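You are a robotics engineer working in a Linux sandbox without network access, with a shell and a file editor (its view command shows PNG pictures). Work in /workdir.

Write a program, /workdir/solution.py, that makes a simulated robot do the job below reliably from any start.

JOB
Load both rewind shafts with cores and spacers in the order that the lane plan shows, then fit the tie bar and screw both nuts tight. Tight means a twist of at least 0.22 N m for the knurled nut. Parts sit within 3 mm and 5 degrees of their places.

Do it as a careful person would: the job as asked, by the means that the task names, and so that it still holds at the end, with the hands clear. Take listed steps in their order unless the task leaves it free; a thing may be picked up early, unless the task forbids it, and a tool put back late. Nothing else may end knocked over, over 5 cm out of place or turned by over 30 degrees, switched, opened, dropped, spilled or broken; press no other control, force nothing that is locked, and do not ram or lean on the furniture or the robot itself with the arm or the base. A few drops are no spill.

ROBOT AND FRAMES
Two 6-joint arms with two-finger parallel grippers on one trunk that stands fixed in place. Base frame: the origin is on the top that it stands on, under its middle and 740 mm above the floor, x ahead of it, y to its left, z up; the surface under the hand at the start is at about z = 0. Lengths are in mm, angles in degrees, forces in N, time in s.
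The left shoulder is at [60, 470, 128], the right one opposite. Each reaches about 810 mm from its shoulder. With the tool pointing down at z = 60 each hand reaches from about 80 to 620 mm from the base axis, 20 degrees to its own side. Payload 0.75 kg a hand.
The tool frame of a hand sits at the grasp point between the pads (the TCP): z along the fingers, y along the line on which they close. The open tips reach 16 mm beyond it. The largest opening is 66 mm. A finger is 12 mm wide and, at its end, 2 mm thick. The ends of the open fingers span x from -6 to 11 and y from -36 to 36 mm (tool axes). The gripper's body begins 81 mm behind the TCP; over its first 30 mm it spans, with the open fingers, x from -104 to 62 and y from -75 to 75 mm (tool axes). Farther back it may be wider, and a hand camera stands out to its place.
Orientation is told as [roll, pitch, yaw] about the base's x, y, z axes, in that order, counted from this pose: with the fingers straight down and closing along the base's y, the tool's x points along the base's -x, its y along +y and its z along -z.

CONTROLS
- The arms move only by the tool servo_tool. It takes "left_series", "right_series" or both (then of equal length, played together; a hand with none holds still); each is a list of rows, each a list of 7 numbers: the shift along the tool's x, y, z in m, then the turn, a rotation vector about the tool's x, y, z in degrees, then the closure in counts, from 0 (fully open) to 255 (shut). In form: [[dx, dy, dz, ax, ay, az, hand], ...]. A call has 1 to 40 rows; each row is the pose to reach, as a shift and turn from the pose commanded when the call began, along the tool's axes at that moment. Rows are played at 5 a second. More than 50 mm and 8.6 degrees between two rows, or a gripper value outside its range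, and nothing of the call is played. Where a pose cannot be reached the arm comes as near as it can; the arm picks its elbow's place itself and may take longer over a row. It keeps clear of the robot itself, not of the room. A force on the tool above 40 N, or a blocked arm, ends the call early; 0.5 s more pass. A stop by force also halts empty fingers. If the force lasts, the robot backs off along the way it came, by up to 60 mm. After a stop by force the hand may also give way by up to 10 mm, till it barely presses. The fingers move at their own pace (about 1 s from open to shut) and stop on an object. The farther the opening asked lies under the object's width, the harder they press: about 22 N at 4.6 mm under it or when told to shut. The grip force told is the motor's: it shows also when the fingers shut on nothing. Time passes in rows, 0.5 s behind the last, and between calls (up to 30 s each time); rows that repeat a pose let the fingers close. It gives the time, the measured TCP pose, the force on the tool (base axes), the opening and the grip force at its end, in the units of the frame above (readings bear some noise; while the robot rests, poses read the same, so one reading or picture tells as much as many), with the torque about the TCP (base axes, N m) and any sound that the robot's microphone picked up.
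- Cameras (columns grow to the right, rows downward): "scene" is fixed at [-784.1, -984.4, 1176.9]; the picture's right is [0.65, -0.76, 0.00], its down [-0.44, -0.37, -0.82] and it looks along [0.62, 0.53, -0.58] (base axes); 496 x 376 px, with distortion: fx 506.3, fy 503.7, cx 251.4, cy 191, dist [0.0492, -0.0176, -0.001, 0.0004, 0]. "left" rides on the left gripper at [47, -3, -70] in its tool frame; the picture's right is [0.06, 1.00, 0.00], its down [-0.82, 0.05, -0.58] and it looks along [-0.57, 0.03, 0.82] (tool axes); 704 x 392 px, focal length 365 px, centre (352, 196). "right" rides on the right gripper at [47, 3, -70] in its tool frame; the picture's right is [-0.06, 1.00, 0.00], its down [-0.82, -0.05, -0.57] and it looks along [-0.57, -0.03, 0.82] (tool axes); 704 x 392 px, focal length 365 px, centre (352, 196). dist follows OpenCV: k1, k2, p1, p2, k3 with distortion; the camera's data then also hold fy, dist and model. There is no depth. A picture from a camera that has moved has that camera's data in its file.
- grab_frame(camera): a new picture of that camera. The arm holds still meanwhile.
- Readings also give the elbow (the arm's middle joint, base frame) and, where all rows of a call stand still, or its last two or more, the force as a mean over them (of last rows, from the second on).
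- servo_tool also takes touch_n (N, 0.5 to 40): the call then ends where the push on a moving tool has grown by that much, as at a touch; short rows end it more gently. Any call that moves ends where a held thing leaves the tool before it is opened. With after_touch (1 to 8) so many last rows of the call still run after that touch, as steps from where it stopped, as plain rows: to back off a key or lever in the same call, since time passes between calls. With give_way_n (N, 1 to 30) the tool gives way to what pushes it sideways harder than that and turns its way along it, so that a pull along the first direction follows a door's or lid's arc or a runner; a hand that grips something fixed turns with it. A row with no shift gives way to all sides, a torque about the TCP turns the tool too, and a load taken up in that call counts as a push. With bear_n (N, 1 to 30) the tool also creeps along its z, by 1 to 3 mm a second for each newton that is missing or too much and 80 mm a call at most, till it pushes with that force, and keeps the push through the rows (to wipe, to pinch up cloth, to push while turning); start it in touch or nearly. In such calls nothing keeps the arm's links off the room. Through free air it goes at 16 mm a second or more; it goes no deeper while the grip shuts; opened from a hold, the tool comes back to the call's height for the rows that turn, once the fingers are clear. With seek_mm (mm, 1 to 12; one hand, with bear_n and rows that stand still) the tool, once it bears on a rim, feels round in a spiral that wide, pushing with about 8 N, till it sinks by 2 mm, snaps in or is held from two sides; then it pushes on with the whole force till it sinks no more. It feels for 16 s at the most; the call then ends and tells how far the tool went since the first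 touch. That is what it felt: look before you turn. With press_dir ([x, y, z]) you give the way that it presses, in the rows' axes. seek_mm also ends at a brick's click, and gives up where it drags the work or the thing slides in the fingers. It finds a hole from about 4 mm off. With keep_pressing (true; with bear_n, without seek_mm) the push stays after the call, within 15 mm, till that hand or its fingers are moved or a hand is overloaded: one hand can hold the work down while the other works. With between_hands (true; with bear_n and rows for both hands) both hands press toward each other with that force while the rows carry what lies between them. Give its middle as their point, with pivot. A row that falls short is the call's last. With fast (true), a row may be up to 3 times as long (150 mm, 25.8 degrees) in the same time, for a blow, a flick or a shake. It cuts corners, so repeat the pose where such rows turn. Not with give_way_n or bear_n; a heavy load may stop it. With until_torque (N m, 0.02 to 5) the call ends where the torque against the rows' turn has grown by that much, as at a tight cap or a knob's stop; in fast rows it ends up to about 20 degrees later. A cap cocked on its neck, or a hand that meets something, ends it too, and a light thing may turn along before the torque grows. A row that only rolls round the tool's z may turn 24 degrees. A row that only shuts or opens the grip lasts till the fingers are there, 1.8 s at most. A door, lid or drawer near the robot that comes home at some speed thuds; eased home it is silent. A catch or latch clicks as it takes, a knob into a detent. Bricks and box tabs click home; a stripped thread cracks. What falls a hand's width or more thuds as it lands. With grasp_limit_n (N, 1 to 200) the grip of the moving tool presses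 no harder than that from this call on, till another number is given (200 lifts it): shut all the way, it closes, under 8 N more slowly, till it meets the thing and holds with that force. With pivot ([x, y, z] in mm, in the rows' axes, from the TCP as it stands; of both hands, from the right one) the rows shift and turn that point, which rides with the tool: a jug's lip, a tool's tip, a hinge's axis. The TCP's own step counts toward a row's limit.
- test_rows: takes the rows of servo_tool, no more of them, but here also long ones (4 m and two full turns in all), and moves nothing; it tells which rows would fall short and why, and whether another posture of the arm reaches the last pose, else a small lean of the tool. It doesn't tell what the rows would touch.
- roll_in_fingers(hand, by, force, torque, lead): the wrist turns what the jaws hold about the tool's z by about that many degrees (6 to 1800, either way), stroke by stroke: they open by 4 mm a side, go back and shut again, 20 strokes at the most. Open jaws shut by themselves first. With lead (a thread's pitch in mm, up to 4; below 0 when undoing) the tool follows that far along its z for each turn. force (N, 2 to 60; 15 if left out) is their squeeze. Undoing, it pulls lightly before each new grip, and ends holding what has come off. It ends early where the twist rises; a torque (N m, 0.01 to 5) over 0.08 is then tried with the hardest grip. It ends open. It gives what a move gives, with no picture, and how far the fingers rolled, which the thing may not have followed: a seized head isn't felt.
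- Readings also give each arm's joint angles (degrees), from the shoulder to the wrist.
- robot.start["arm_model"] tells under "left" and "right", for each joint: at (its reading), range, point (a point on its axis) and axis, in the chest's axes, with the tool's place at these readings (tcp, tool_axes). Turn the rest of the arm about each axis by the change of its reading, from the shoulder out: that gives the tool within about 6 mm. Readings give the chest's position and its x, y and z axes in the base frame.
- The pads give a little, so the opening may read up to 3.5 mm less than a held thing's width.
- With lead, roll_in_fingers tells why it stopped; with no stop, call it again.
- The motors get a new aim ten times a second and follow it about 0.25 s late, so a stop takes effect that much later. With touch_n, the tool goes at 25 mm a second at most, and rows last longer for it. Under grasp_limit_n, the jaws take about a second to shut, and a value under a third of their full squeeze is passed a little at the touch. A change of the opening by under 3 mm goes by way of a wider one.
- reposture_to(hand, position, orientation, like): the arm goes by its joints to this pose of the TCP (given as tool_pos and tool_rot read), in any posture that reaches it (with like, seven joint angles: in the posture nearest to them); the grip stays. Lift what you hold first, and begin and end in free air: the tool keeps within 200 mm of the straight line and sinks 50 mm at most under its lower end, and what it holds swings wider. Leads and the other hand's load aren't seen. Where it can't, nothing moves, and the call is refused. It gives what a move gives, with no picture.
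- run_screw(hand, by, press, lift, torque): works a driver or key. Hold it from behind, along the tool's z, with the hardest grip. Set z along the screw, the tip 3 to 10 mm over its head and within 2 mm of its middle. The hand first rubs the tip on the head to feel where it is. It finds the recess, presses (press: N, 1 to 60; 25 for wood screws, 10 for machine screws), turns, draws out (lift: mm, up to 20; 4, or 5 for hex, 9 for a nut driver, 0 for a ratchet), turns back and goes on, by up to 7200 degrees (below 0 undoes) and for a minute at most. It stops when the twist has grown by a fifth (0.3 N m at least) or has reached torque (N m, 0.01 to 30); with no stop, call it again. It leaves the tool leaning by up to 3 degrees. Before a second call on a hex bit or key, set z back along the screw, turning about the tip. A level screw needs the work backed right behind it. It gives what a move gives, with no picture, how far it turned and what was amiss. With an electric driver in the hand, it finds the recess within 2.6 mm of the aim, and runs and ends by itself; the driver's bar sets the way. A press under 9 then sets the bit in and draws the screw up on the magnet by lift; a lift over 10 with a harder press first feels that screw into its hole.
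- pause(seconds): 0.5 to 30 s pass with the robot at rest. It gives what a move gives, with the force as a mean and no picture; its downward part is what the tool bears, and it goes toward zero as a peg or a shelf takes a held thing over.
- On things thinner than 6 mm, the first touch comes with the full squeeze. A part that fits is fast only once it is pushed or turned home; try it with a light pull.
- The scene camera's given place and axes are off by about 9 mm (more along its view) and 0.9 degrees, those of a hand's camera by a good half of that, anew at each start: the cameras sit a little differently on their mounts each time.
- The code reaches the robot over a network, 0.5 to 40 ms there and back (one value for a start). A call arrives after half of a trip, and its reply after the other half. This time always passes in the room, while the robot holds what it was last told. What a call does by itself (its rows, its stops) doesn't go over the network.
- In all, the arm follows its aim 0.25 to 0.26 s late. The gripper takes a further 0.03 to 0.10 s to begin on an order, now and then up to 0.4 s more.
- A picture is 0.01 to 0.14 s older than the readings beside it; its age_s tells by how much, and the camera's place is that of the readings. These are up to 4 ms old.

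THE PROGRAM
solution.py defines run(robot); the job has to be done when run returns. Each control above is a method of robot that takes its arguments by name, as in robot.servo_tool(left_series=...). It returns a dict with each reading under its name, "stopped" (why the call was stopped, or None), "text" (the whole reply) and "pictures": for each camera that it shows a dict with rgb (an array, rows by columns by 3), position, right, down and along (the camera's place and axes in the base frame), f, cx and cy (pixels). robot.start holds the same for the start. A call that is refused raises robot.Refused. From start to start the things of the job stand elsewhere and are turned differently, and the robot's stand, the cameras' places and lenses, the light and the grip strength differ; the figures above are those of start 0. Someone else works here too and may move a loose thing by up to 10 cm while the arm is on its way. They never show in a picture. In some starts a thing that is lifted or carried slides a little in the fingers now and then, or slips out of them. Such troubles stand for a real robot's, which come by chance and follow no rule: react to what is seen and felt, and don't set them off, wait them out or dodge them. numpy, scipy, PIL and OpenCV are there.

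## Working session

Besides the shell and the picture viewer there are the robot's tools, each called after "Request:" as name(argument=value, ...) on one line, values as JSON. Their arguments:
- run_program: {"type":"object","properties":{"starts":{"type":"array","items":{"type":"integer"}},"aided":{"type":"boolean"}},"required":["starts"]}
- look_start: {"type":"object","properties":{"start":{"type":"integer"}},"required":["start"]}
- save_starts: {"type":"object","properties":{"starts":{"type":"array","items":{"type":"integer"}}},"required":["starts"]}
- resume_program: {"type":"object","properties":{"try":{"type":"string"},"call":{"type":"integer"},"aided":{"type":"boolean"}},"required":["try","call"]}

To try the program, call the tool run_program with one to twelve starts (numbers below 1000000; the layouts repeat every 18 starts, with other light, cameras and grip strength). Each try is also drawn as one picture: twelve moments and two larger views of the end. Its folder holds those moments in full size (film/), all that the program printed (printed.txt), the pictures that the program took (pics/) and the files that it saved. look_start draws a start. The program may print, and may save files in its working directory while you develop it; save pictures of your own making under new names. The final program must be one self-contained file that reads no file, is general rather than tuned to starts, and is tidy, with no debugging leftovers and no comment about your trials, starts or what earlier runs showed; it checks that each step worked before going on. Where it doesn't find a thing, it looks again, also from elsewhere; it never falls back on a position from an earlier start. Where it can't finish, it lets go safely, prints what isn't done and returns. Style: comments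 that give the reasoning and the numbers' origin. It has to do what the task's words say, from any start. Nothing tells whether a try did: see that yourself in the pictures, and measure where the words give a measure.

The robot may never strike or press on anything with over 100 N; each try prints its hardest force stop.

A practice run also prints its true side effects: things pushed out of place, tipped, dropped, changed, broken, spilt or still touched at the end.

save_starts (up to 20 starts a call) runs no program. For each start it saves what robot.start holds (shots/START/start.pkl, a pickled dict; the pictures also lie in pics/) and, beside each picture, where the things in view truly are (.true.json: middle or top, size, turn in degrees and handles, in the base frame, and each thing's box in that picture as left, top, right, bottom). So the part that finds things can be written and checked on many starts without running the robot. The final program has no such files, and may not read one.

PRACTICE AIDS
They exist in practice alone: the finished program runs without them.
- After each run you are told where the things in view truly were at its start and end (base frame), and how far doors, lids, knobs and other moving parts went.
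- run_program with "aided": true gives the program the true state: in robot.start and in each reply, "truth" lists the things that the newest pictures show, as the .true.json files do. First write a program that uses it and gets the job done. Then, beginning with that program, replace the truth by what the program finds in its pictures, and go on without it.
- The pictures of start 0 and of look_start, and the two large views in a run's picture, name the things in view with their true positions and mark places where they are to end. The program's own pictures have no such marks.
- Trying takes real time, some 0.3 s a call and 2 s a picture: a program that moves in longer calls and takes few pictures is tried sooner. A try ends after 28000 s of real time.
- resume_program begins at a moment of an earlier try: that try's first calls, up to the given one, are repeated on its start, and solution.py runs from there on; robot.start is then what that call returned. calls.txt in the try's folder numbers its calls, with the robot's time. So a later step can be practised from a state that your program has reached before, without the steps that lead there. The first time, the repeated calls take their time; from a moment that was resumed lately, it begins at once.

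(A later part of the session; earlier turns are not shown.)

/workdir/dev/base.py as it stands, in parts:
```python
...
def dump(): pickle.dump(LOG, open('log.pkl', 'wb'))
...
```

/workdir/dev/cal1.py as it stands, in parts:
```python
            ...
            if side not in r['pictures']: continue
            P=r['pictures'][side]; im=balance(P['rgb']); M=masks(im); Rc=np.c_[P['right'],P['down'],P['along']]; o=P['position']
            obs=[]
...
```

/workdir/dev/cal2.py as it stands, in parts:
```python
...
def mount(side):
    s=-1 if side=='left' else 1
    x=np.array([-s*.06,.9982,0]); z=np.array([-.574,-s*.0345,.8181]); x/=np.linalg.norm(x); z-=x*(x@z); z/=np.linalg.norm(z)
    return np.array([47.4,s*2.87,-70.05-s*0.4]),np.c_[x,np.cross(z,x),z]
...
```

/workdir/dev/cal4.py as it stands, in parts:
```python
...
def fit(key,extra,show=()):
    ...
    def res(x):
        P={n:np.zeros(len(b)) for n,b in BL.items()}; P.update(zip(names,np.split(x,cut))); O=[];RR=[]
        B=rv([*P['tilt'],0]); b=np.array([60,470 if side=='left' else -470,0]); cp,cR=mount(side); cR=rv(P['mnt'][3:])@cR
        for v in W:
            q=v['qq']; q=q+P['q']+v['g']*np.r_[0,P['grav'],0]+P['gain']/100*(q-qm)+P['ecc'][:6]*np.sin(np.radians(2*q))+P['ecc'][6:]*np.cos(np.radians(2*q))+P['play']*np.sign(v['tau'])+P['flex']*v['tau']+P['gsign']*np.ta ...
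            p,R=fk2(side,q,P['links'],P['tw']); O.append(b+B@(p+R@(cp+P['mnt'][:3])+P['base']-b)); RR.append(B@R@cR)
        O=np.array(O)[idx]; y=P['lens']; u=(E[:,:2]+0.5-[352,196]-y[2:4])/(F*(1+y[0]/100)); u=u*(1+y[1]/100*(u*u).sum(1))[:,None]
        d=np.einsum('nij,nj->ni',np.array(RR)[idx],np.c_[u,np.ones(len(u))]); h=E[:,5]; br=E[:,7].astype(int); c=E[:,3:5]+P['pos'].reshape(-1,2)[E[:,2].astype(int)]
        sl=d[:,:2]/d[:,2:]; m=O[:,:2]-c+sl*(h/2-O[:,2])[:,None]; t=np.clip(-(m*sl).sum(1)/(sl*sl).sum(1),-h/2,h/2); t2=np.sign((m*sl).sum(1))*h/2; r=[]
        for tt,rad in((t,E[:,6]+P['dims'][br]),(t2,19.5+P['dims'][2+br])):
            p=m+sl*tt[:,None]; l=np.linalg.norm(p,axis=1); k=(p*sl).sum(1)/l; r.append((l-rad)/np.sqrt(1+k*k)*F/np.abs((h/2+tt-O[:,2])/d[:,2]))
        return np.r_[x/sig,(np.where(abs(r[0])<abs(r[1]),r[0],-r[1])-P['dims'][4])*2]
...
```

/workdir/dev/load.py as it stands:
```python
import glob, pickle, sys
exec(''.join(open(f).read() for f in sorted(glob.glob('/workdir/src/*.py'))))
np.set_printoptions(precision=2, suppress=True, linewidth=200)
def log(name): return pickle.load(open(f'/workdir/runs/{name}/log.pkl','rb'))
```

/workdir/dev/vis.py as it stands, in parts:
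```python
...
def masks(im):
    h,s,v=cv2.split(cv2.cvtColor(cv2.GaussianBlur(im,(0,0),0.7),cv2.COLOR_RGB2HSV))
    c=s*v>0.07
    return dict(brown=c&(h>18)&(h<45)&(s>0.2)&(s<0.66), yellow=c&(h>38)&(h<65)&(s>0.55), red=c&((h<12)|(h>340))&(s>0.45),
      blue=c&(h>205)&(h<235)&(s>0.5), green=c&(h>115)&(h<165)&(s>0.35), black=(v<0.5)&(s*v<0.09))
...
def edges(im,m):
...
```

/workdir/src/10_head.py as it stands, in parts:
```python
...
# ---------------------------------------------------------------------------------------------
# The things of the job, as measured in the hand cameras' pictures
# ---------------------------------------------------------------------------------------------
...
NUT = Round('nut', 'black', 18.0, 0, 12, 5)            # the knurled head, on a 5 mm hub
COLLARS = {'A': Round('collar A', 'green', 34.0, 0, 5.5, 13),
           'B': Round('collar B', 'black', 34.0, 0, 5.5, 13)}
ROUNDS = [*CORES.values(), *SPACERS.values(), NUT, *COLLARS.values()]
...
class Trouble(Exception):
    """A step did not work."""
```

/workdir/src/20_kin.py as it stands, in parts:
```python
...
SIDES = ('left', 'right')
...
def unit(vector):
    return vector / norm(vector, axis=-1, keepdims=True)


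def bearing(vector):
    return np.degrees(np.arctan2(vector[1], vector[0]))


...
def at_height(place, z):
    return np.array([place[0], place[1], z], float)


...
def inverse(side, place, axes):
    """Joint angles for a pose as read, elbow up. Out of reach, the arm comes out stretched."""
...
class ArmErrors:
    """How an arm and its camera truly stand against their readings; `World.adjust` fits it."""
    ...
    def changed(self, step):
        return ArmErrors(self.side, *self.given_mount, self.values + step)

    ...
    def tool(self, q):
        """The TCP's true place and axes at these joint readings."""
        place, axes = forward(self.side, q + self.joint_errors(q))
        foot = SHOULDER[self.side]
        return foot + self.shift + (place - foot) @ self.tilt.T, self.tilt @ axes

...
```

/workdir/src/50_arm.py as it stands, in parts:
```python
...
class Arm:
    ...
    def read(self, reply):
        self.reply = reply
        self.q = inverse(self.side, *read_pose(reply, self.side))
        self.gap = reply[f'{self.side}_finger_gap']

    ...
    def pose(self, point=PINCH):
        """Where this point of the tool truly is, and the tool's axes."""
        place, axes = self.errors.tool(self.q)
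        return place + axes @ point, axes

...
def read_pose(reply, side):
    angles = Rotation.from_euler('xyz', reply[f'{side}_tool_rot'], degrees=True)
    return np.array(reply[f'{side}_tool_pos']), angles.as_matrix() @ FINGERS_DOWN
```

```bash
cd /workdir && cat > src/30_see.py <<'E'
# ---------------------------------------------------------------------------------------------
# Reading a picture
# ---------------------------------------------------------------------------------------------

DARK = 0.42            # the black fingers stay under this share of the table's brightness
EDGE_NOISE = 0.35      # pixels

# A round thing's centre in the camera's frame, the matrix that turns a miss of that centre into
# standard deviations, and how badly the outline fitted.
Fit = namedtuple('Fit', 'centre weight cost')
Sighting = namedtuple('Sighting', 'side q fits')


def sample(image, pixels):
    pixels = np.asarray(pixels, np.float32)
    return cv2.remap(image, pixels, None, cv2.INTER_LINEAR, borderMode=cv2.BORDER_REPLICATE)


def colour_masks(image):
    hue, sat, value = cv2.split(cv2.cvtColor(image, cv2.COLOR_RGB2HSV))
    tinted = sat * value > 0.07
    return {'brown': tinted & (hue > 18) & (hue < 43) & (sat > 0.2) & (sat < 0.7),
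            'yellow': tinted & (hue > 42) & (hue < 65) & (sat > 0.55),
            'red': tinted & ((hue < 12) | (hue > 340)) & (sat > 0.45),
            'blue': tinted & (hue > 205) & (hue < 235) & (sat > 0.5),
            'green': tinted & (hue > 115) & (hue < 165) & (sat > 0.35),
            'black': (value < 0.5) & (sat * value < 0.09)}


def blobs(mask, least=60):
    count, labels, stats, _ = cv2.connectedComponentsWithStats(mask.astype(np.uint8))
    return [labels == i for i in range(1, count) if stats[i, cv2.CC_STAT_AREA] >= least]


def outline(image, mask):
    """Edge points of a mask to a fraction of a pixel, and their outward normals.

    Edges against the fingers or the picture's border are not the thing's own and are left out.
    """
    steps = np.arange(-2, 3.01, 0.25)
    found = [np.zeros((0, 4))]
    for contour in cv2.findContours(mask.astype(np.uint8), cv2.RETR_LIST,
                                    cv2.CHAIN_APPROX_NONE)[0]:
        if len(contour) < 20:
            continue
        points = gaussian_filter1d(contour[:, 0].astype(float), 1.5, axis=0, mode='wrap')
        along = np.roll(points, -1, axis=0) - np.roll(points, 1, axis=0) + 1e-9
        normals = unit(along[:, ::-1] * [-1, 1])
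        colours = sample(image, points[:, None] + steps[:, None] * normals[:, None])
        light = colours ** GAMMA                  # the lens blurs light, not grey levels
        jump = light[:, 0] - light[:, -1] + 1e-6
        share = np.einsum('ijk,ik->ij', light - light[:, -1:], jump) / (jump ** 2).sum(1)[:, None]
        points += normals * (steps[0] + 0.25 * (share.clip(0, 1).sum(1) - 0.5))[:, None]
        own = ((colours[:, -1].max(1) > DARK) & (norm(colours[:, 0] - colours[:, -1], axis=1) > 0.12)
               & (points > 2).all(1) & (points < np.array(mask.shape[::-1]) - 3).all(1))
        found.append(np.c_[points, normals][own])
    return np.hsplit(np.vstack(found), 2)


def tube_misses(rays, centre, kind):
    """By what angle (radians) rays from the origin pass outside a tube that stands along z."""
    slope = rays[:, :2] / rays[:, 2:]
    middle = slope * centre[2] - centre[:2]
    drift = (middle * slope).sum(1)
    half = kind.height / 2
    nearest = np.clip(-drift / ((slope ** 2).sum(1) + 1e-12), -half, half)
    misses = []
    for radius, z in ((kind.outer, nearest), (kind.inner, half * np.sign(drift))):
        point = middle + slope * z[:, None]
        reach = norm(point, axis=1)
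        slant = np.hypot(1, (point * slope).sum(1) / reach)
        misses.append((reach - radius) / slant * np.abs(rays[:, 2] / (centre[2] + z)))
    outside, inside = misses[0], -misses[1]
    return np.maximum(outside, inside) if kind.inner else outside


def coverage(rays, centre):
    """The share of all directions round a centre in which there are rays."""
    middle = rays[:, :2] / rays[:, 2:] * centre[2] - centre[:2]
    return len(set(bearing(middle.T) // 15)) / 24


class Shot:
    """A hand camera's picture, scaled so that the table is white, and the arm's joint angles."""

    def __init__(self, side, q, picture):
        self.side, self.q, self.focal = side, q, picture['f']
        self.middle = np.array([picture['cx'], picture['cy']]) - 0.5
        image = picture['rgb'].astype(np.float32)
        some = image[::4, ::4].reshape(-1, 3)
        value = some.max(1)
        pale = (np.ptp(some, axis=1) < 0.22 * value) & (value > 0.6 * np.percentile(value, 95))
        self.image = image / np.median(some[pale] if pale.any() else some, axis=0)
        self.masks = colour_masks(cv2.GaussianBlur(self.image, (0, 0), 0.7))

    def rays(self, pixels):
        return np.c_[(pixels - self.middle) / self.focal, np.ones(len(pixels))]

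    def pixels(self, points):
        """Where points of the camera's frame show."""
        return points[..., :2] / np.maximum(points[..., 2:], 1) * self.focal + self.middle

    def sightings(self, place, axes, fingers, slack):
        """The round things that stand upright on the table, seen from this camera pose.

        A thing's size tells its distance, which must agree with the table's to within the share
        `slack`. That sorts out the drawings on the boards.
        """
        found = []
        for colour, mask in self.masks.items():
            kinds = [kind for kind in ROUNDS if kind.colour == colour]
            for blob in blobs(mask & ~fingers):
                points = outline(self.image, blob)[0]
                if len(points) < 35:
                    continue
                fits = {kind: self.fit_upright(points, kind, place, axes, slack) for kind in kinds}
                fits = {kind: fit for kind, fit in fits.items() if fit}
                if fits:
                    found.append(Sighting(self.side, self.q, fits))
        return found

    def fit_upright(self, points, kind, place, axes, slack):
        """Fit an upright round thing to edge points. None if they are not its outline."""
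        hull = cv2.convexHull(points.astype(np.float32))
        on_hull = np.array([cv2.pointPolygonTest(hull, point, True) < 1.5 for point in points])
        rays = self.rays(points) @ axes.T
        if rays[:, 2].max() > -0.25:
            return None
        drop = kind.foot + kind.height / 2 - place[2]
        flat = (rays[:, :2] / rays[:, 2:] * drop).astype(np.float32)
        middle, sides, _ = cv2.minAreaRect(flat)
        if not 1.2 - slack < min(sides) / kind.outer < 2.2 + 3 * slack:
            return None

        def misses(values, used):
            # The fourth value is a margin by which the whole outline seems to have grown.
            return np.r_[self.focal * tube_misses(rays[used], values[:3], kind) - values[3],
                         values[3] * np.sqrt(used.sum() / 12)]

        values, used = np.array([*middle, drop, 0]), on_hull
        for _ in range(2):
            fit = least_squares(misses, values, args=(used,), loss='soft_l1', f_scale=0.5,
                                x_scale='jac', ftol=1e-3, max_nfev=20)
            values = fit.x
            every = misses(values, np.ones(len(rays), bool))[:-1]
            used = np.abs(every) < 1.2
            if used.sum() < 30:
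                return None
        centre = values[:3]
        if (abs(centre[2] / drop - 1) > slack or coverage(rays[used], centre) < 0.55
                or np.mean(every > 2.5) > 0.08 or used.mean() < 0.45):
            return None
        # Neighbouring edge points err together: count the outline as 12 independent pieces.
        spread = np.linalg.inv(fit.jac.T @ fit.jac)[:3, :3] * used.sum() / 12
        spread += np.eye(3) * (norm(centre) / self.focal) ** 2
        weight = np.linalg.inv(np.linalg.cholesky(spread)) / EDGE_NOISE @ axes
        return Fit(centre @ axes, weight, np.minimum(every ** 2, 2).mean())


def fingertip_corners(grey):
    """The two corners at the end of each open finger, where its edges' lines cross."""
    dark = cv2.morphologyEx((grey < DARK).astype(np.uint8), cv2.MORPH_OPEN, np.ones((3, 3)))
    points, normals = outline(np.dstack([grey] * 3), dark)
    corners = []
    for inward in (1, -1):
        aside = inward * (grey.shape[1] / 2 - points[:, 0])
        near = (aside > 60) & (aside < 250) & (points[:, 1] > 90) & (points[:, 1] < 280)
        tip = points[near][np.argmin(0.6 * aside[near] + points[near, 1])]
        near &= norm(points - tip, axis=1) < 90
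        facing = bearing([inward * normals[:, 0], normals[:, 1]])
        lines = []
        for low, high in ((-130, -90), (-35, 0), (10, 45)):     # far edge, end, near edge
            edge = points[near & (facing > low) & (facing < high)].astype(np.float32)
            if len(edge) < 5:
                return None
            dx, dy, x, y = cv2.fitLine(edge, cv2.DIST_HUBER, 0.3, 0.01, 0.01).ravel()
            lines.append([dy, -dx, dx * y - dy * x])
        crossings = np.cross(lines[:2], lines[1:])
        corners.extend(crossings[:, :2] / crossings[:, 2:])
    return np.array(corners)


E
cat > src/40_world.py <<'E'
# ---------------------------------------------------------------------------------------------
# What is known of the table
# ---------------------------------------------------------------------------------------------

# The corners of the open fingertips in the tool's frame, in the order of `fingertip_corners`.
FINGERTIPS = np.array([[x, y, 16.3] for y in (-33, 33) for x in (8.7, -1.7)])


class Thing:
    """A round thing at one place. Once it has been moved, it is a new Thing."""

    def __init__(self, place, sightings):
        self.place, self.sightings, self.there = place, sightings, True

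    @property
    def kind(self):
        """The kind whose outline fits best over all sightings; no fit costs the most."""
        return min(ROUNDS, key=lambda kind: sum(
            seen.fits[kind].cost if kind in seen.fits else 2 for seen in self.sightings))

    @property
    def centre(self):
        kind = self.kind
        return at_height(self.place, kind.foot + kind.height / 2)


class World:
    """The things on the table and both arms' errors, fitted together to all sightings."""

    def __init__(self, start):
        self.errors, self.fingers, self.fingertips, self.things = {}, {}, {}, []
        for side in SIDES:
            place, axes = read_pose(start, side)
            picture = start['pictures'][side]
            view = np.column_stack([picture[name] for name in ('right', 'down', 'along')])
            self.errors[side] = ArmErrors(side, (picture['position'] - place) @ axes, axes.T @ view)

    def camera(self, shot):
        return self.errors[shot.side].camera(shot.q)

    def present(self, kind=None):
        return [thing for thing in self.things if thing.there and kind in (None, thing.kind)]

    def calibrate(self, shots):
        """Find the things and the arms' errors from the survey's pictures."""
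        for side in SIDES:
            own = [shot for shot in shots if shot.side == side]
            # What is dark in nearly all pictures is a finger.
            grey = np.percentile([shot.image.mean(2) for shot in own], 85, axis=0)
            self.fingers[side] = cv2.dilate((grey < 0.5).astype(np.uint8), np.ones((3, 3))) > 0
            corners = fingertip_corners(grey.astype(np.float32))
            if corners is not None:
                self.fingertips[side] = own[0].rays(corners)[:, :2]
        # At first the places are off by centimetres, and only the things' known heights are
        # used. Then sightings are joined, ever more strictly as the fit gets better.
        for slack, distances in ((0.3, (0, 35, 20)), (0.1, (12, 8))):
            seen = [one for shot in shots for one in self.sightings(shot, slack)]
            for within in distances:
                self.things = []
                for one in seen:
                    self.join(one, within)
                self.adjust()

    def sightings(self, shot, slack=0.1):
        return shot.sightings(*self.camera(shot), self.fingers[shot.side], slack)

    def join(self, seen, within):
        """Add a sighting to the thing that it shows, or to a new one."""
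        kind = min(seen.fits, key=lambda kind: seen.fits[kind].cost)
        camera, axes = self.camera(seen)
        ray = axes @ seen.fits[kind].centre
        place = (camera + ray * (kind.foot + kind.height / 2 - camera[2]) / ray[2])[:2]
        for thing in self.present():
            if norm(thing.place - place) < within and thing.kind in seen.fits:
                thing.sightings.append(seen)
                thing.place += (place - thing.place) / len(thing.sightings)
                return thing
        self.things.append(Thing(place, [seen]))
        return self.things[-1]

    def adjust(self):
        """Gauss-Newton on both arms' errors and all places, with little weight on outliers."""
        size = len(ArmErrors.SPREAD)
        kinds = [thing.kind for thing in self.things]
        centres = np.array([thing.centre for thing in self.things])
        for limit in (30, 10, 5, 3, 3, 3):
            normal = np.diag(np.r_[np.tile(ArmErrors.SPREAD ** -2.0, 2), np.full(centres[:, :2].size, 1e-6)])
            pull = np.zeros(len(normal))
            for number, side in enumerate(SIDES):
                own, errors = slice(number * size, (number + 1) * size), self.errors[side]
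                rows = [(i, seen.q, *seen.fits[kinds[i]][:2]) for i, thing in enumerate(self.things)
                        for seen in thing.sightings if seen.side == side and kinds[i] in seen.fits]
                if not rows:
                    raise Trouble(f'the {side} camera shows none of the parts')
                which, q, measured, weights = map(np.array, zip(*rows))

                def misses(errors, shift=0):
                    camera, axes = errors.camera(q)
                    expected = np.einsum('ni,nij->nj', centres[which] + shift - camera, axes)
                    return np.vstack([np.einsum('nij,nj->ni', weights, expected - measured),
                                      self.fingertip_misses(errors)])

                now = misses(errors)
                slopes = np.zeros((*now.shape, len(normal)))
                slopes[..., own] = np.stack([misses(errors.changed(step)) - now
                                             for step in np.eye(size) / 100], axis=-1) * 100
                for k, shift in enumerate((X, Y)):
                    slopes[range(len(which)), :, 2 * size + 2 * which + k] = (
                        misses(errors, shift) - now)[:len(which)]
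                trust = 1 / np.hypot(1, norm(now, axis=1, keepdims=True) / limit)
                slopes = (slopes * trust[..., None]).reshape(now.size, -1)
                normal += slopes.T @ slopes
                pull += slopes.T @ (now * trust).ravel()
                pull[own] += errors.values / ArmErrors.SPREAD ** 2
                self.last = getattr(self, 'last', {}); self.last[side] = (which, now)  # DEV
            step = -np.linalg.solve(normal, pull)
            self.normal = normal  # DEV
            for side, change in zip(SIDES, step[:2 * size].reshape(2, -1)):
                self.errors[side] = self.errors[side].changed(change)
            centres[:, :2] += step[2 * size:].reshape(-1, 2)
        for thing, centre in zip(self.things, centres):
            thing.place = centre[:2]

    def fingertip_misses(self, errors):
        """The fingertips tie the camera to the tool. They show to about 0.002 radians."""
        if errors.side not in self.fingertips:
            return np.zeros((0, 3))
        tips = (FINGERTIPS - errors.mount[0]) @ errors.mount[1]
        return np.c_[(tips[:, :2] / tips[:, 2:] - self.fingertips[errors.side]) / 0.002, np.zeros(4)]


E
cat >> dev/load.py <<'E'
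def shots_of(L, upto=None):
    out=[]; last=L[0][2]
    for i,e in enumerate(L[:upto]):
        n,k,r=e[:3]
        if 'time_s' in r: last=r
        for side in SIDES:
            if side in r.get('pictures',{}):
                s=Shot(side,inverse(side,*read_pose(last,side)),r['pictures'][side]); s.i=i; s.gap=last[side+'_finger_gap']; out.append(s)
    return out
def truth_of(L):
    T={}
    for e in L:
        for t in e[2].get('truth',[]):
            if 'centre' in t: T[t['name'],tuple(t['centre'])]=t
    return list(T.values())
E
cat > dev/t1.py <<'E'
exec(open('/workdir/dev/load.py').read())
import time
GAMMA=float(sys.argv[1])
for s in sys.argv[2:]:
    L=log(f'006_start{s}'); t0=time.time(); S=shots_of(L); w=World(L[0][2]); w.calibrate(S); T=truth_of(L)
    print('start',s,'time',round(time.time()-t0,1))
    for side in SIDES:
        wh,now=w.last[side]; print(side,len(wh),'rms',np.median(abs(now[:-4]),axis=0)*1.48,'out',(norm(now,axis=1)>5).sum(),'tips',now[-4:,:2].ravel()); print(w.errors[side].values)
    for th in w.things:
        t=min(T,key=lambda t:norm(np.array(t['centre'][:2])-th.place)); k=th.kind
        dz=[(lambda c:(c[1]@x.fits[k].centre)[2]/(th.centre[2]-c[0][2])-1)(w.camera(x))*365*k.outer/norm(x.fits[k].centre) for x in th.sightings if k in x.fits]
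        print(f'  {k.name:13s}',len(th.sightings),th.place,t['name'],th.place-t['centre'][:2],'size px',np.round(np.mean(dz),2),np.round(np.std(dz),2),'cost',np.round(np.mean([x.fits[k].cost for x in th.sightings if k in x.fits]),2))
E
python3 dev/t1.py 2.2 1 & python3 dev/t1.py 1.0 1 > /tmp/o; wait; cat /tmp/o
```

```text
start 1 time 23.5
left 66 rms [0.4  0.46 0.94] out 0 tips [ 0.88  0.96  0.04 -0.11 -0.42  0.54 -0.4  -0.06]
[ 0.49  0.28 -0.12 -1.74  0.71  1.21  0.01  0.16  0.07 -0.24 -3.61  0.44  0.04  0.14 -0.18 -0.31 -1.18  2.06 -0.64 -0.35 -0.04]
right 88 rms [0.62 0.45 0.64] out 3 tips [ 0.65  0.73  0.44  0.   -0.86  0.96  0.04  0.14]
[-0.36 -0.13  0.21  1.21  2.21 -0.82 -0.02  0.02 -0.22 -0.16  3.61 -0.44 -0.05  0.07  0.14  6.88 -0.42 -9.75 -0.15  0.17  0.01]
  core 22 mm    12 [420.55 315.82] medium core [-5.45  1.82] size px 0.24 0.21 cost 0.17
  spacer 22 mm  14 [469.27 160.42] medium spacer [-5.73  1.42] size px -0.04 0.12 cost 0.26
  core 15 mm    13 [506.7  -83.54] narrow core [-5.3   1.46] size px 0.23 0.16 cost 0.27
  spacer 30 mm  15 [529.29  51.8 ] wide spacer [-4.71  1.8 ] size px 0.09 0.11 cost 0.07
  spacer 22 mm  11 [ 398.47 -209.93] medium spacer [-4.53  1.07] size px 0.18 0.29 cost 0.43
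  collar A      13 [359.09  39.54] tie bar [114.09  16.54] size px -0.05 0.08 cost 0.74
  collar B      12 [359.11 -76.6 ] medium spacer [-43.89 134.4 ] size px -0.06 0.04 cost 0.73
  core 15 mm    8 [108.98 125.48] narrow core [-5.02  1.48] size px 0.1 0.14 cost 0.25
  core 30 mm    7 [105.41 -46.37] wide core [-5.59  1.63] size px 0.61 0.51 cost 0.2
  nut           6 [262.3 284. ] knurled nut [-5.7  2. ] size px -0.03 0.06 cost 0.05
  spacer 15 mm  13 [ 187.69 -182.94] narrow spacer [-5.31  1.06] size px 0.49 0.64 cost 0.55
  spacer 15 mm  8 [ 164.25 -287.59] narrow spacer [-4.75  1.41] size px -0.08 0.29 cost 0.36
  nut           8 [ 246.24 -303.14] knurled nut [-4.76  0.86] size px -0.05 0.09 cost 0.17
  nut           1 [786.32 307.64] leaflet [143.32  -9.36] size px 0.33 0.0 cost 0.11
  core 22 mm    7 [ 476.68 -367.  ] medium core [-5.32  1.  ] size px 0.27 0.26 cost 0.27
  core 22 mm    1 [103.43 -45.35] wide core [-7.57  2.65] size px 0.07 0.0 cost 0.25
  nut           2 [ 399.53 -209.46] medium spacer [-3.47  1.54] size px -0.58 0.06 cost 0.68
  nut           1 [ 164.02 -288.34] narrow spacer [-4.98  0.66] size px -0.94 0.0 cost 0.85
  nut           1 [ 186.13 -182.52] narrow spacer [-6.87  1.48] size px 0.4 0.0 cost 0.71
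  core 15 mm    1 [ 622.59 -135.03] narrow core [110.59 -50.03] size px -1.65 0.0 cost 0.97
start 1 time 24.9
left 66 rms [0.67 0.49 0.89] out 0 tips [ 0.97  0.83  0.14  0.06 -0.43  0.44 -0.47  0.08]
[ 0.48  0.36 -0.21 -1.74  0.71  1.2  -0.01  0.19  0.09 -0.25 -3.61  0.92  0.65  0.13 -0.2  -0.35 -1.19  2.13 -0.63 -0.33 -0.05]
right 90 rms [0.83 0.48 0.8 ] out 3 tips [ 0.7   0.67  0.64  0.14 -0.75  0.95 -0.01  0.16]
[-0.37 -0.16  0.14  1.21  2.21 -0.79 -0.04  0.08 -0.21 -0.21  3.61 -0.92  0.48 -0.01  0.15  6.83 -0.48 -9.69 -0.16  0.2  -0.01]
  core 22 mm    12 [421.19 316.18] medium core [-4.81  2.18] size px 0.29 0.27 cost 0.18
  spacer 22 mm  14 [470.07 160.62] medium spacer [-4.93  1.62] size px 0.04 0.08 cost 0.24
  core 15 mm    13 [507.54 -83.73] narrow core [-4.46  1.27] size px 0.27 0.24 cost 0.29
  spacer 30 mm  15 [530.2   51.86] wide spacer [-3.8   1.86] size px 0.14 0.1 cost 0.07
  spacer 22 mm  11 [ 399.15 -210.29] medium spacer [-3.85  0.71] size px 0.17 0.19 cost 0.38
  collar A      13 [359.57  39.54] tie bar [114.57  16.54] size px 0.01 0.11 cost 0.75
  collar B      12 [359.59 -76.81] medium spacer [-43.41 134.19] size px -0.01 0.06 cost 0.73
  core 15 mm    8 [109.25 125.57] narrow core [-4.75  1.57] size px 0.27 0.29 cost 0.31
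  core 30 mm    5 [105.57 -46.37] wide core [-5.43  1.63] size px 0.84 0.53 cost 0.19
  nut           7 [262.66 284.25] knurled nut [-5.34  2.25] size px 0.14 0.15 cost 0.12
  spacer 15 mm  13 [ 187.99 -183.32] narrow spacer [-5.01  0.68] size px 0.39 0.49 cost 0.45
  spacer 15 mm  8 [ 164.55 -288.02] narrow spacer [-4.45  0.98] size px 0.09 0.06 cost 0.24
  nut           8 [ 246.6  -303.57] knurled nut [-4.4   0.43] size px 0.07 0.07 cost 0.17
  nut           1 [787.49 307.98] leaflet [144.49  -9.02] size px 0.54 0.0 cost 0.1
  core 22 mm    7 [ 477.43 -367.62] medium core [-4.57  0.38] size px 0.34 0.34 cost 0.31
  core 22 mm    3 [104.54 -45.38] wide core [-6.46  2.62] size px -0.36 0.3 cost 0.3
  core 30 mm    1 [730.35 -76.61] lane plan [ 67.35 183.39] size px -1.03 0.0 cost 0.79
  nut           2 [ 400.15 -209.71] medium spacer [-2.85  1.29] size px -0.41 0.04 cost 0.69
  nut           1 [ 164.35 -288.74] narrow spacer [-4.65  0.26] size px -0.86 0.0 cost 0.85
  nut           1 [ 186.37 -182.76] narrow spacer [-6.63  1.24] size px 0.47 0.0 cost 0.69
  core 15 mm    1 [ 623.43 -135.36] narrow core [111.43 -50.36] size px -1.59 0.0 cost 0.95
```

```bash
cd /workdir && cat > dev/t2.py <<'E'
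exec(open('/workdir/dev/load.py').read())
GAMMA=2.2
L=log(sys.argv[1]); S=shots_of(L)
col=dict(brown=(0,255,255),yellow=(255,0,255),red=(0,255,0),blue=(255,255,0),green=(255,0,0),black=(255,128,0))
out=[]
for i in map(int,sys.argv[2:]):
    s=S[i]; k=2.5
    im=cv2.resize((s.image*190).clip(0,255).astype(np.uint8),None,fx=k,fy=k,interpolation=cv2.INTER_CUBIC)
    for c,m in s.masks.items():
        for p in outline(s.image,m)[0]: cv2.circle(im,tuple(np.round((p+.5)*k-.5).astype(int)),0,col[c],-1)
    out.append(im[::-1,::-1,::-1])
cv2.imwrite('pics/a.png',np.vstack(out))
E
python3 dev/t2.py 006_start1 16 19
```

```text
(no output)
```

View /workdir/pics/a.png

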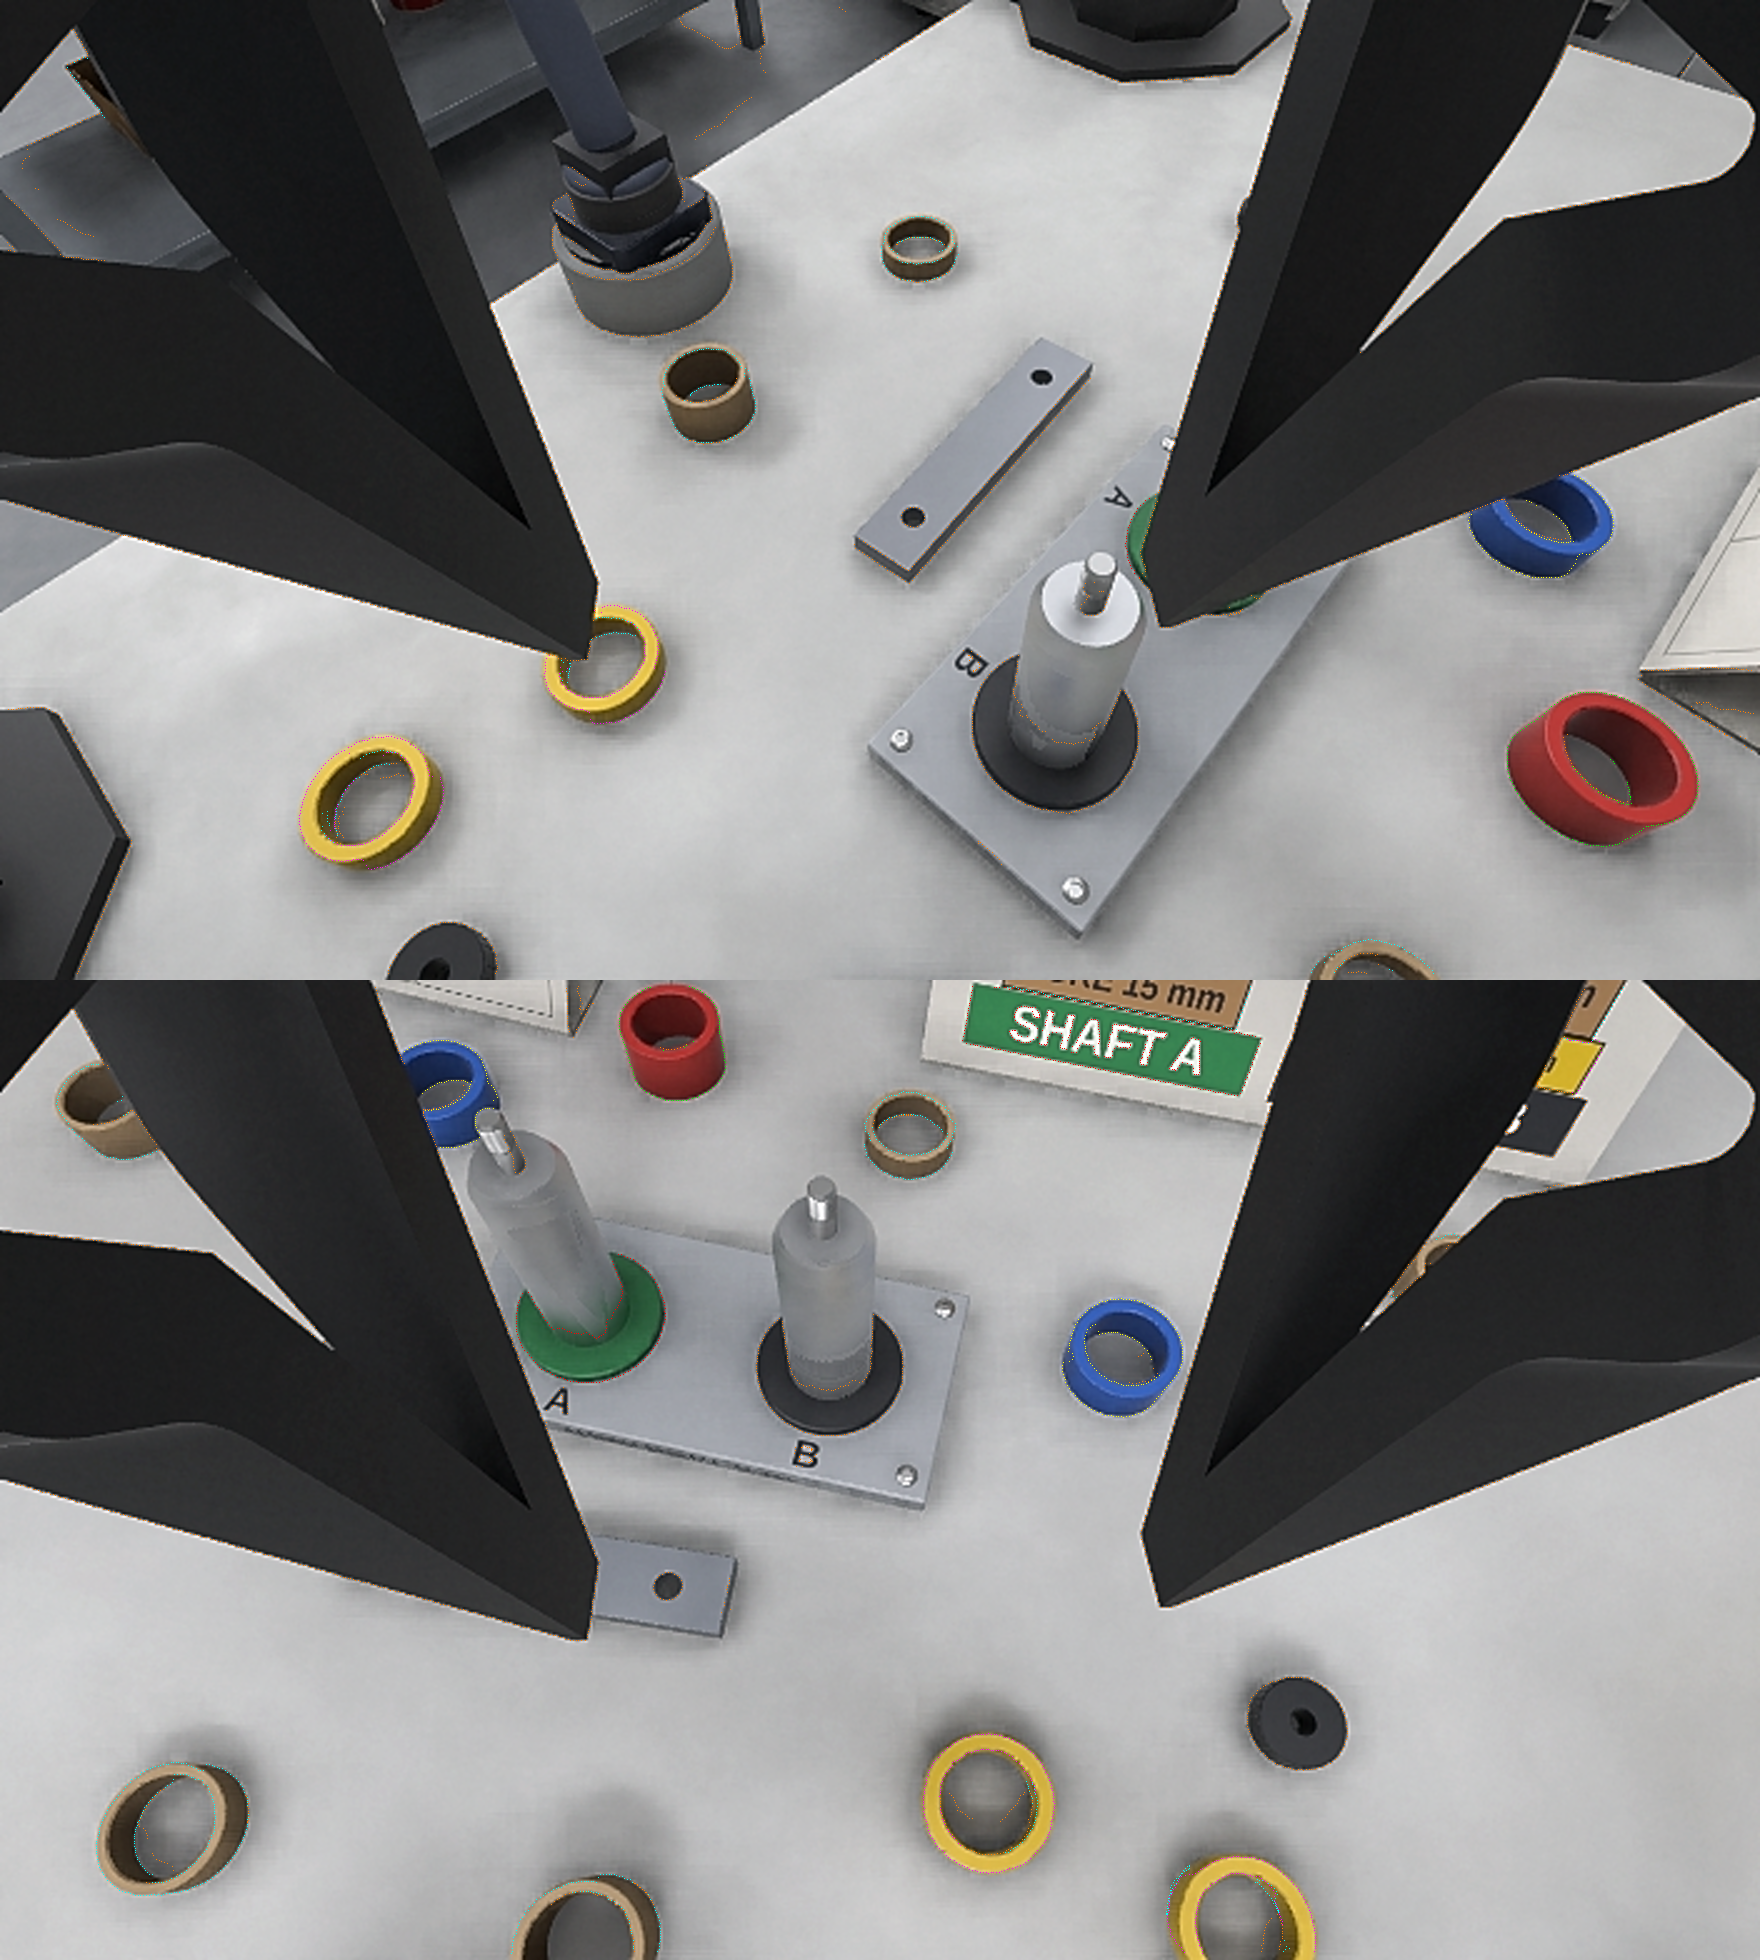

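```bash
cd /workdir && python3 - <<'E'
import re
p='src/30_see.py'; s=open(p).read()
a=s.index('def blobs('); b=s.index('def tube_misses')
s=s[:a]+'''def outline(image, mask):
    """A mask's edge points, to a fraction of a pixel.

    Edges against the fingers or the picture's border are not a thing's own and are left out.
    """
    mask = mask.astype(np.uint8)
    labels = cv2.connectedComponents(mask)[1]
    rows = [[0, 0, 1, 0, 0]]                      # a point on the border, so that there is one
    for contour in cv2.findContours(mask, cv2.RETR_LIST, cv2.CHAIN_APPROX_NONE)[0]:
        if len(contour) >= 20:
            x, y = contour[:, 0].T
            points = gaussian_filter1d(contour[:, 0].astype(float), 1.5, axis=0, mode='wrap')
            along = np.roll(points, -1, axis=0) - np.roll(points, 1, axis=0) + 1e-9
            rows.append(np.c_[points, unit(along[:, ::-1] * [-1, 1]), labels[y, x]])
    points, normals, blob = np.hsplit(np.vstack(rows).astype(float), [2, 4])
    steps = np.arange(-2, 3.01, 0.5)
    colours = sample(image, points[:, None] + steps[:, None] * normals[:, None])
    light = colours ** 2                          # the lens blurs light, not grey levels
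    jump = light[:, 0] - light[:, -1] + 1e-6
    share = np.einsum('ijk,ik->ij', light - light[:, -1:], jump) / (jump ** 2).sum(1)[:, None]
    points += normals * (steps[0] + 0.5 * (share.clip(0, 1).sum(1) - 0.5))[:, None]
    inside, outside = colours[:, 0], colours[:, -1]
    own = ((outside.max(1) > DARK) & (np.abs(inside - outside).max(1) > 0.15)
           & (points > 2).all(1) & (points < np.array(mask.shape[::-1]) - 3).all(1))
    return Edges(points[own], normals[own], blob[own, 0], np.ptp(outside[own], axis=1) < 0.15)


'''+s[b:]
s=s.replace('''Sighting = namedtuple('Sighting', 'side q fits')
''','''Sighting = namedtuple('Sighting', 'side q fits')
# Edge points with their outward normals, their blobs' numbers, and whether grey lies beyond them.
Edges = namedtuple('Edges', 'points normals blob on_grey')
''')
s=s.replace('''            for blob in blobs(mask & ~fingers):
                points = outline(self.image, blob)[0]
                if len(points) < 35:
                    continue
''','''            edges = outline(self.image, mask & ~fingers)
            for blob in np.unique(edges.blob):
                points = edges.points[(edges.blob == blob) & edges.on_grey]
''')
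a=s.index('        hull = cv2.convexHull'); b=s.index('        def misses(values, used)')
s=s[:a]+'''        rays = self.rays(points) @ axes.T
        if len(rays) < 35 or rays[:, 2].max() > -0.25:
            return None
        drop = kind.foot + kind.height / 2 - place[2]
        middle, sides, _ = cv2.minAreaRect((rays[:, :2] / rays[:, 2:] * drop).astype(np.float32))
        if not 1.3 - slack < min(sides) / kind.outer < 2.2 + 3 * slack:
            return None
        hull = cv2.convexHull(points.astype(np.float32))
        on_hull = np.array([cv2.pointPolygonTest(hull, point, True) < 1.5 for point in points])
        if on_hull.sum() < 30:
            return None

'''+s[b:]
s=s.replace("points, normals = outline(np.dstack([grey] * 3), dark)","points, normals = outline(np.dstack([grey] * 3), dark)[:2]")
s=s.replace("(hue < 43) & (sat > 0.2)","(hue < 42) & (sat > 0.2)").replace("(hue > 42) & (hue < 65) & (sat > 0.55)","(hue > 42) & (hue < 65) & (sat > 0.35)").replace("(hue < 235) & (sat > 0.5)","(hue < 235) & (sat > 0.4)")
open(p,'w').write(s)
p='src/40_world.py'; s=open(p).read()
a=s.index('    def __init__(self, place, sightings)'); b=s.index('class World')
s=s[:a]+'''    def __init__(self):
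        self.place, self.kind, self.there = np.zeros(2), None, True
        self.sightings, self.costs = [], np.zeros(len(ROUNDS))

    def add(self, seen, place):
        """The kind is the one whose outline fits best over all sightings; no fit costs most."""
        self.sightings.append(seen)
        self.place = self.place + (place - self.place) / len(self.sightings)
        self.costs += [seen.fits[kind].cost if kind in seen.fits else 2 for kind in ROUNDS]
        self.kind = ROUNDS[np.argmin(self.costs)]

    @property
    def centre(self):
        return at_height(self.place, self.kind.foot + self.kind.height / 2)


'''+s[b:]
a=s.index('        for thing in self.present():\n            if norm'); b=s.index('    def adjust')
s=s[:a]+'''        near = [thing for thing in self.present()
                if norm(thing.place - place) < within and thing.kind.outer == kind.outer
                and thing.kind.colour == kind.colour]
        if not near:
            near = [Thing()]
            self.things += near
        near[0].add(seen, place)
        return near[0]

'''+s[b:]
open(p,'w').write(s)
E
cat > dev/t1.py <<'E'
import os; os.environ['OMP_NUM_THREADS']=os.environ['OPENBLAS_NUM_THREADS']='1'
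exec(open('/workdir/dev/load.py').read())
import time
cv2.setNumThreads(1)
for s in sys.argv[1:]:
    L=log(f'006_start{s}'); t0=time.time(); S=shots_of(L); w=World(L[0][2]); w.calibrate(S); T=truth_of(L)
    print('start',s,'time',round(time.time()-t0,1))
    for side in SIDES:
        wh,now=w.last[side]; print(' ',side,len(wh),'rms',np.median(abs(now[:-4]),axis=0)*1.48,'out',(norm(now,axis=1)>5).sum(),'tips',side in w.fingertips,abs(now[-4:,:2]).max().round(1))
    D=[];good=0
    for th in w.things:
        t=min(T,key=lambda t:norm(np.array(t['centre'][:2])-th.place)); k=th.kind; d=th.place-t['centre'][:2]
        if k.name[:3]=='col' and len(th.sightings)>3: continue
        if norm(d)<15 and (k is NUT)==('nut' in t['name']) and (k is NUT or k.height==t['size'][2]): D.append([*d,len(th.sightings)])
        else: print('   BAD',k.name,len(th.sightings),th.place,t['name'],d,[round(x.fits[k].cost,2) for x in th.sightings if k in x.fits])
    D=np.array(D); c=[max(w.present(k),key=lambda t:len(t.sightings)) for k in COLLARS.values()]
    print('  n',len(D),D[:,:2].mean(0),D[:,:2].std(0),'min sightings',D[:,2].min(),'pitch',norm(c[0].place-c[1].place).round(2))
    pickle.dump({k:e.values for k,e in w.errors.items()},open(f'/tmp/err{s}.pkl','wb'))
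E
python3 dev/t1.py 1 2 3 4 5 6 > /tmp/o1 & python3 dev/t1.py 8 9 10 11 12 13 > /tmp/o; wait; cat /tmp/o1 /tmp/o
python3 - <<'E'
import pickle,glob,numpy as np
np.set_printoptions(precision=2, suppress=True, linewidth=200)
for side in('left','right'):
    V=np.array([pickle.load(open(f,'rb'))[side] for f in glob.glob('/tmp/err*.pkl')]); print(V.mean(0)); print(V.std(0))
E
```

```text
start 1 time 16.6
  left 67 rms [0.45 0.37 0.82] out 1 tips True 0.8
  right 83 rms [0.39 0.44 0.63] out 0 tips True 0.8
   BAD core 22 mm 7 [104.65 -46.31] wide core [-6.35  1.69] [np.float64(0.46), np.float64(0.45), np.float64(0.54), np.float64(0.37), np.float64(0.25), np.float64(0.27)]
   BAD nut 1 [788.1  307.76] leaflet [145.1   -9.24] [np.float64(0.11)]
   BAD nut 1 [1103.74  742.3 ] leaflet [460.74 425.3 ] [np.float64(0.57)]
  n 11 [-5.01  1.31] [0.37 0.42] min sightings 7.0 pitch 116.19
start 2 time 16.9
  left 61 rms [0.63 0.79 0.75] out 0 tips True 0.6
  right 86 rms [0.58 0.55 0.78] out 1 tips True 1.3
   BAD nut 1 [827.92 169.32] leaflet [164.92 -60.68] [np.float64(0.07)]
  n 12 [ 0.07 -1.4 ] [0.78 0.43] min sightings 6.0 pitch 116.32
start 3 time 20.8
  left 71 rms [0.34 0.56 0.63] out 0 tips True 0.6
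  right 74 rms [0.47 0.45 0.67] out 1 tips True 0.7
   BAD spacer 22 mm 1 [447.23 293.7 ] medium spacer [-11.77 -19.3 ] [np.float64(0.61)]
   BAD nut 1 [782.31 140.36] leaflet [150.31 -69.64] [np.float64(0.16)]
   BAD core 15 mm 1 [100.06 301.92] medium core [ 15.06 -22.08] [np.float64(0.25)]
  n 12 [3.63 0.29] [0.4  0.34] min sightings 3.0 pitch 116.39
start 4 time 18.7
  left 77 rms [0.53 0.48 0.64] out 1 tips True 1.1
  right 76 rms [0.59 0.44 0.59] out 0 tips True 0.8
   BAD nut 1 [794.71 163.83] leaflet [153.71 -53.17] [np.float64(0.1)]
   BAD nut 1 [1129.37  543.18] leaflet [488.37 326.18] [np.float64(0.68)]
  n 12 [3.76 1.06] [0.57 0.5 ] min sightings 5.0 pitch 116.33
start 5 time 17.0
  left 55 rms [0.49 0.49 0.58] out 0 tips True 0.9
  right 86 rms [0.56 0.46 0.54] out 0 tips True 1.1
   BAD nut 1 [793.15 108.68] leaflet [127.15  -1.32] [np.float64(0.2)]
   BAD core 30 mm 1 [830.71 233.57] leaflet [164.71 123.57] [np.float64(0.25)]
   BAD nut 1 [842.93  83.41] leaflet [176.93 -26.59] [np.float64(0.12)]
  n 12 [1.08 2.36] [1.44 1.09] min sightings 4.0 pitch 116.06
start 6 time 17.0
  left 79 rms [0.48 0.44 0.58] out 0 tips True 0.7
  right 74 rms [0.66 0.45 0.87] out 1 tips True 0.8
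   BAD nut 1 [779.97 189.76] leaflet [118.97 -24.24] [np.float64(0.22)]
   BAD core 30 mm 1 [837.43 391.31] leaflet [176.43 177.31] [np.float64(0.41)]
   BAD nut 1 [820.21 152.6 ] leaflet [159.21 -61.4 ] [np.float64(0.1)]
  n 12 [1.71 0.93] [0.74 0.54] min sightings 6.0 pitch 116.28
start 8 time 17.6
  left 72 rms [0.44 0.54 0.76] out 0 tips True 1.5
  right 73 rms [0.56 0.67 0.96] out 1 tips True 1.1
   BAD nut 1 [831.49 237.99] leaflet [168.49 -42.01] [np.float64(0.1)]
   BAD core 15 mm 1 [ 90.28 145.98] medium core [  6.28 -20.02] [np.float64(0.21)]
  n 12 [ 2.92 -5.21] [1.72 0.83] min sightings 2.0 pitch 116.17
start 9 time 20.9
  left 86 rms [0.75 0.69 0.78] out 0 tips True 1.0
  right 70 rms [0.79 0.53 0.82] out 2 tips True 1.0
   BAD nut 1 [811.16 226.8 ] leaflet [140.16  -4.2 ] [np.float64(0.19)]
   BAD nut 1 [855.25 169.18] leaflet [184.25 -61.82] [np.float64(0.07)]
   BAD core 15 mm 1 [ 91.84 162.07] medium core [ 12.84 -14.93] [np.float64(0.2)]
  n 12 [ 8.7  -2.66] [2.47 1.28] min sightings 5.0 pitch 116.55
start 10 time 21.7
  left 88 rms [0.42 0.4  0.75] out 1 tips True 0.6
  right 70 rms [0.6  0.54 0.59] out 2 tips True 0.6
   BAD core 22 mm 1 [784.84 365.73] leaflet [169.84 163.73] [np.float64(0.51)]
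   BAD nut 1 [755.23 125.08] leaflet [140.23 -76.92] [np.float64(0.16)]
   BAD core 22 mm 1 [253.63 168.24] narrow core [  5.63 -28.76] [np.float64(0.9)]
   BAD spacer 22 mm 1 [413.96 123.84] medium spacer [ -4.04 -29.16] [np.float64(0.42)]
  n 12 [ 1.4  -3.26] [1.71 1.26] min sightings 7.0 pitch 116.14
start 11 time 15.6
  left 69 rms [0.7  0.61 0.74] out 1 tips True 0.8
  right 78 rms [0.31 0.52 0.57] out 0 tips True 0.8
   BAD core 22 mm 1 [495.22 151.62] medium core [-16.78   4.62] [np.float64(0.5)]
   BAD nut 1 [825.09 173.95] leaflet [162.09 -56.05] [np.float64(0.09)]
  n 12 [ 0.7  -2.49] [0.67 0.45] min sightings 6.0 pitch 116.51
start 12 time 12.6
  left 61 rms [0.54 0.58 0.49] out 2 tips True 1.4
  right 77 rms [0.43 0.43 0.63] out 0 tips True 0.7
   BAD nut 1 [814.56  50.63] leaflet [147.56 -25.37] [np.float64(0.09)]
  n 12 [0.97 1.63] [0.28 0.45] min sightings 5.0 pitch 116.1
start 13 time 19.0
  left 63 rms [0.62 0.65 0.82] out 0 tips True 0.8
  right 74 rms [0.93 0.51 0.77] out 0 tips True 1.2
   BAD nut 1 [738.1  227.57] leaflet [129.1  -27.43] [np.float64(0.18)]
  n 12 [-0.45  5.98] [2.96 1.77] min sightings 2.0 pitch 116.67
[ 0.25  0.06 -0.11 -0.79 -0.31 -0.69 -0.01  0.04  0.05 -0.07  0.13 -0.09  0.55  0.07  0.01  0.34 -0.07  0.35 -0.07  0.15 -0.23]
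[0.65 0.17 0.22 2.67 1.32 1.81 0.02 0.06 0.07 0.07 2.52 1.41 0.92 0.18 0.27 4.46 2.73 4.4  0.42 0.24 0.27]
[ 0.28  0.09  0.01 -1.02 -0.45 -0.19 -0.01  0.05 -0.05 -0.08 -0.13  0.09  0.25 -0.04 -0.1   2.86  0.23 -2.67  0.08  0.05  0.07]
[0.51 0.18 0.22 1.74 1.26 1.8  0.02 0.06 0.12 0.08 2.52 1.41 0.81 0.12 0.14 3.58 2.26 6.51 0.29 0.24 0.24]
```

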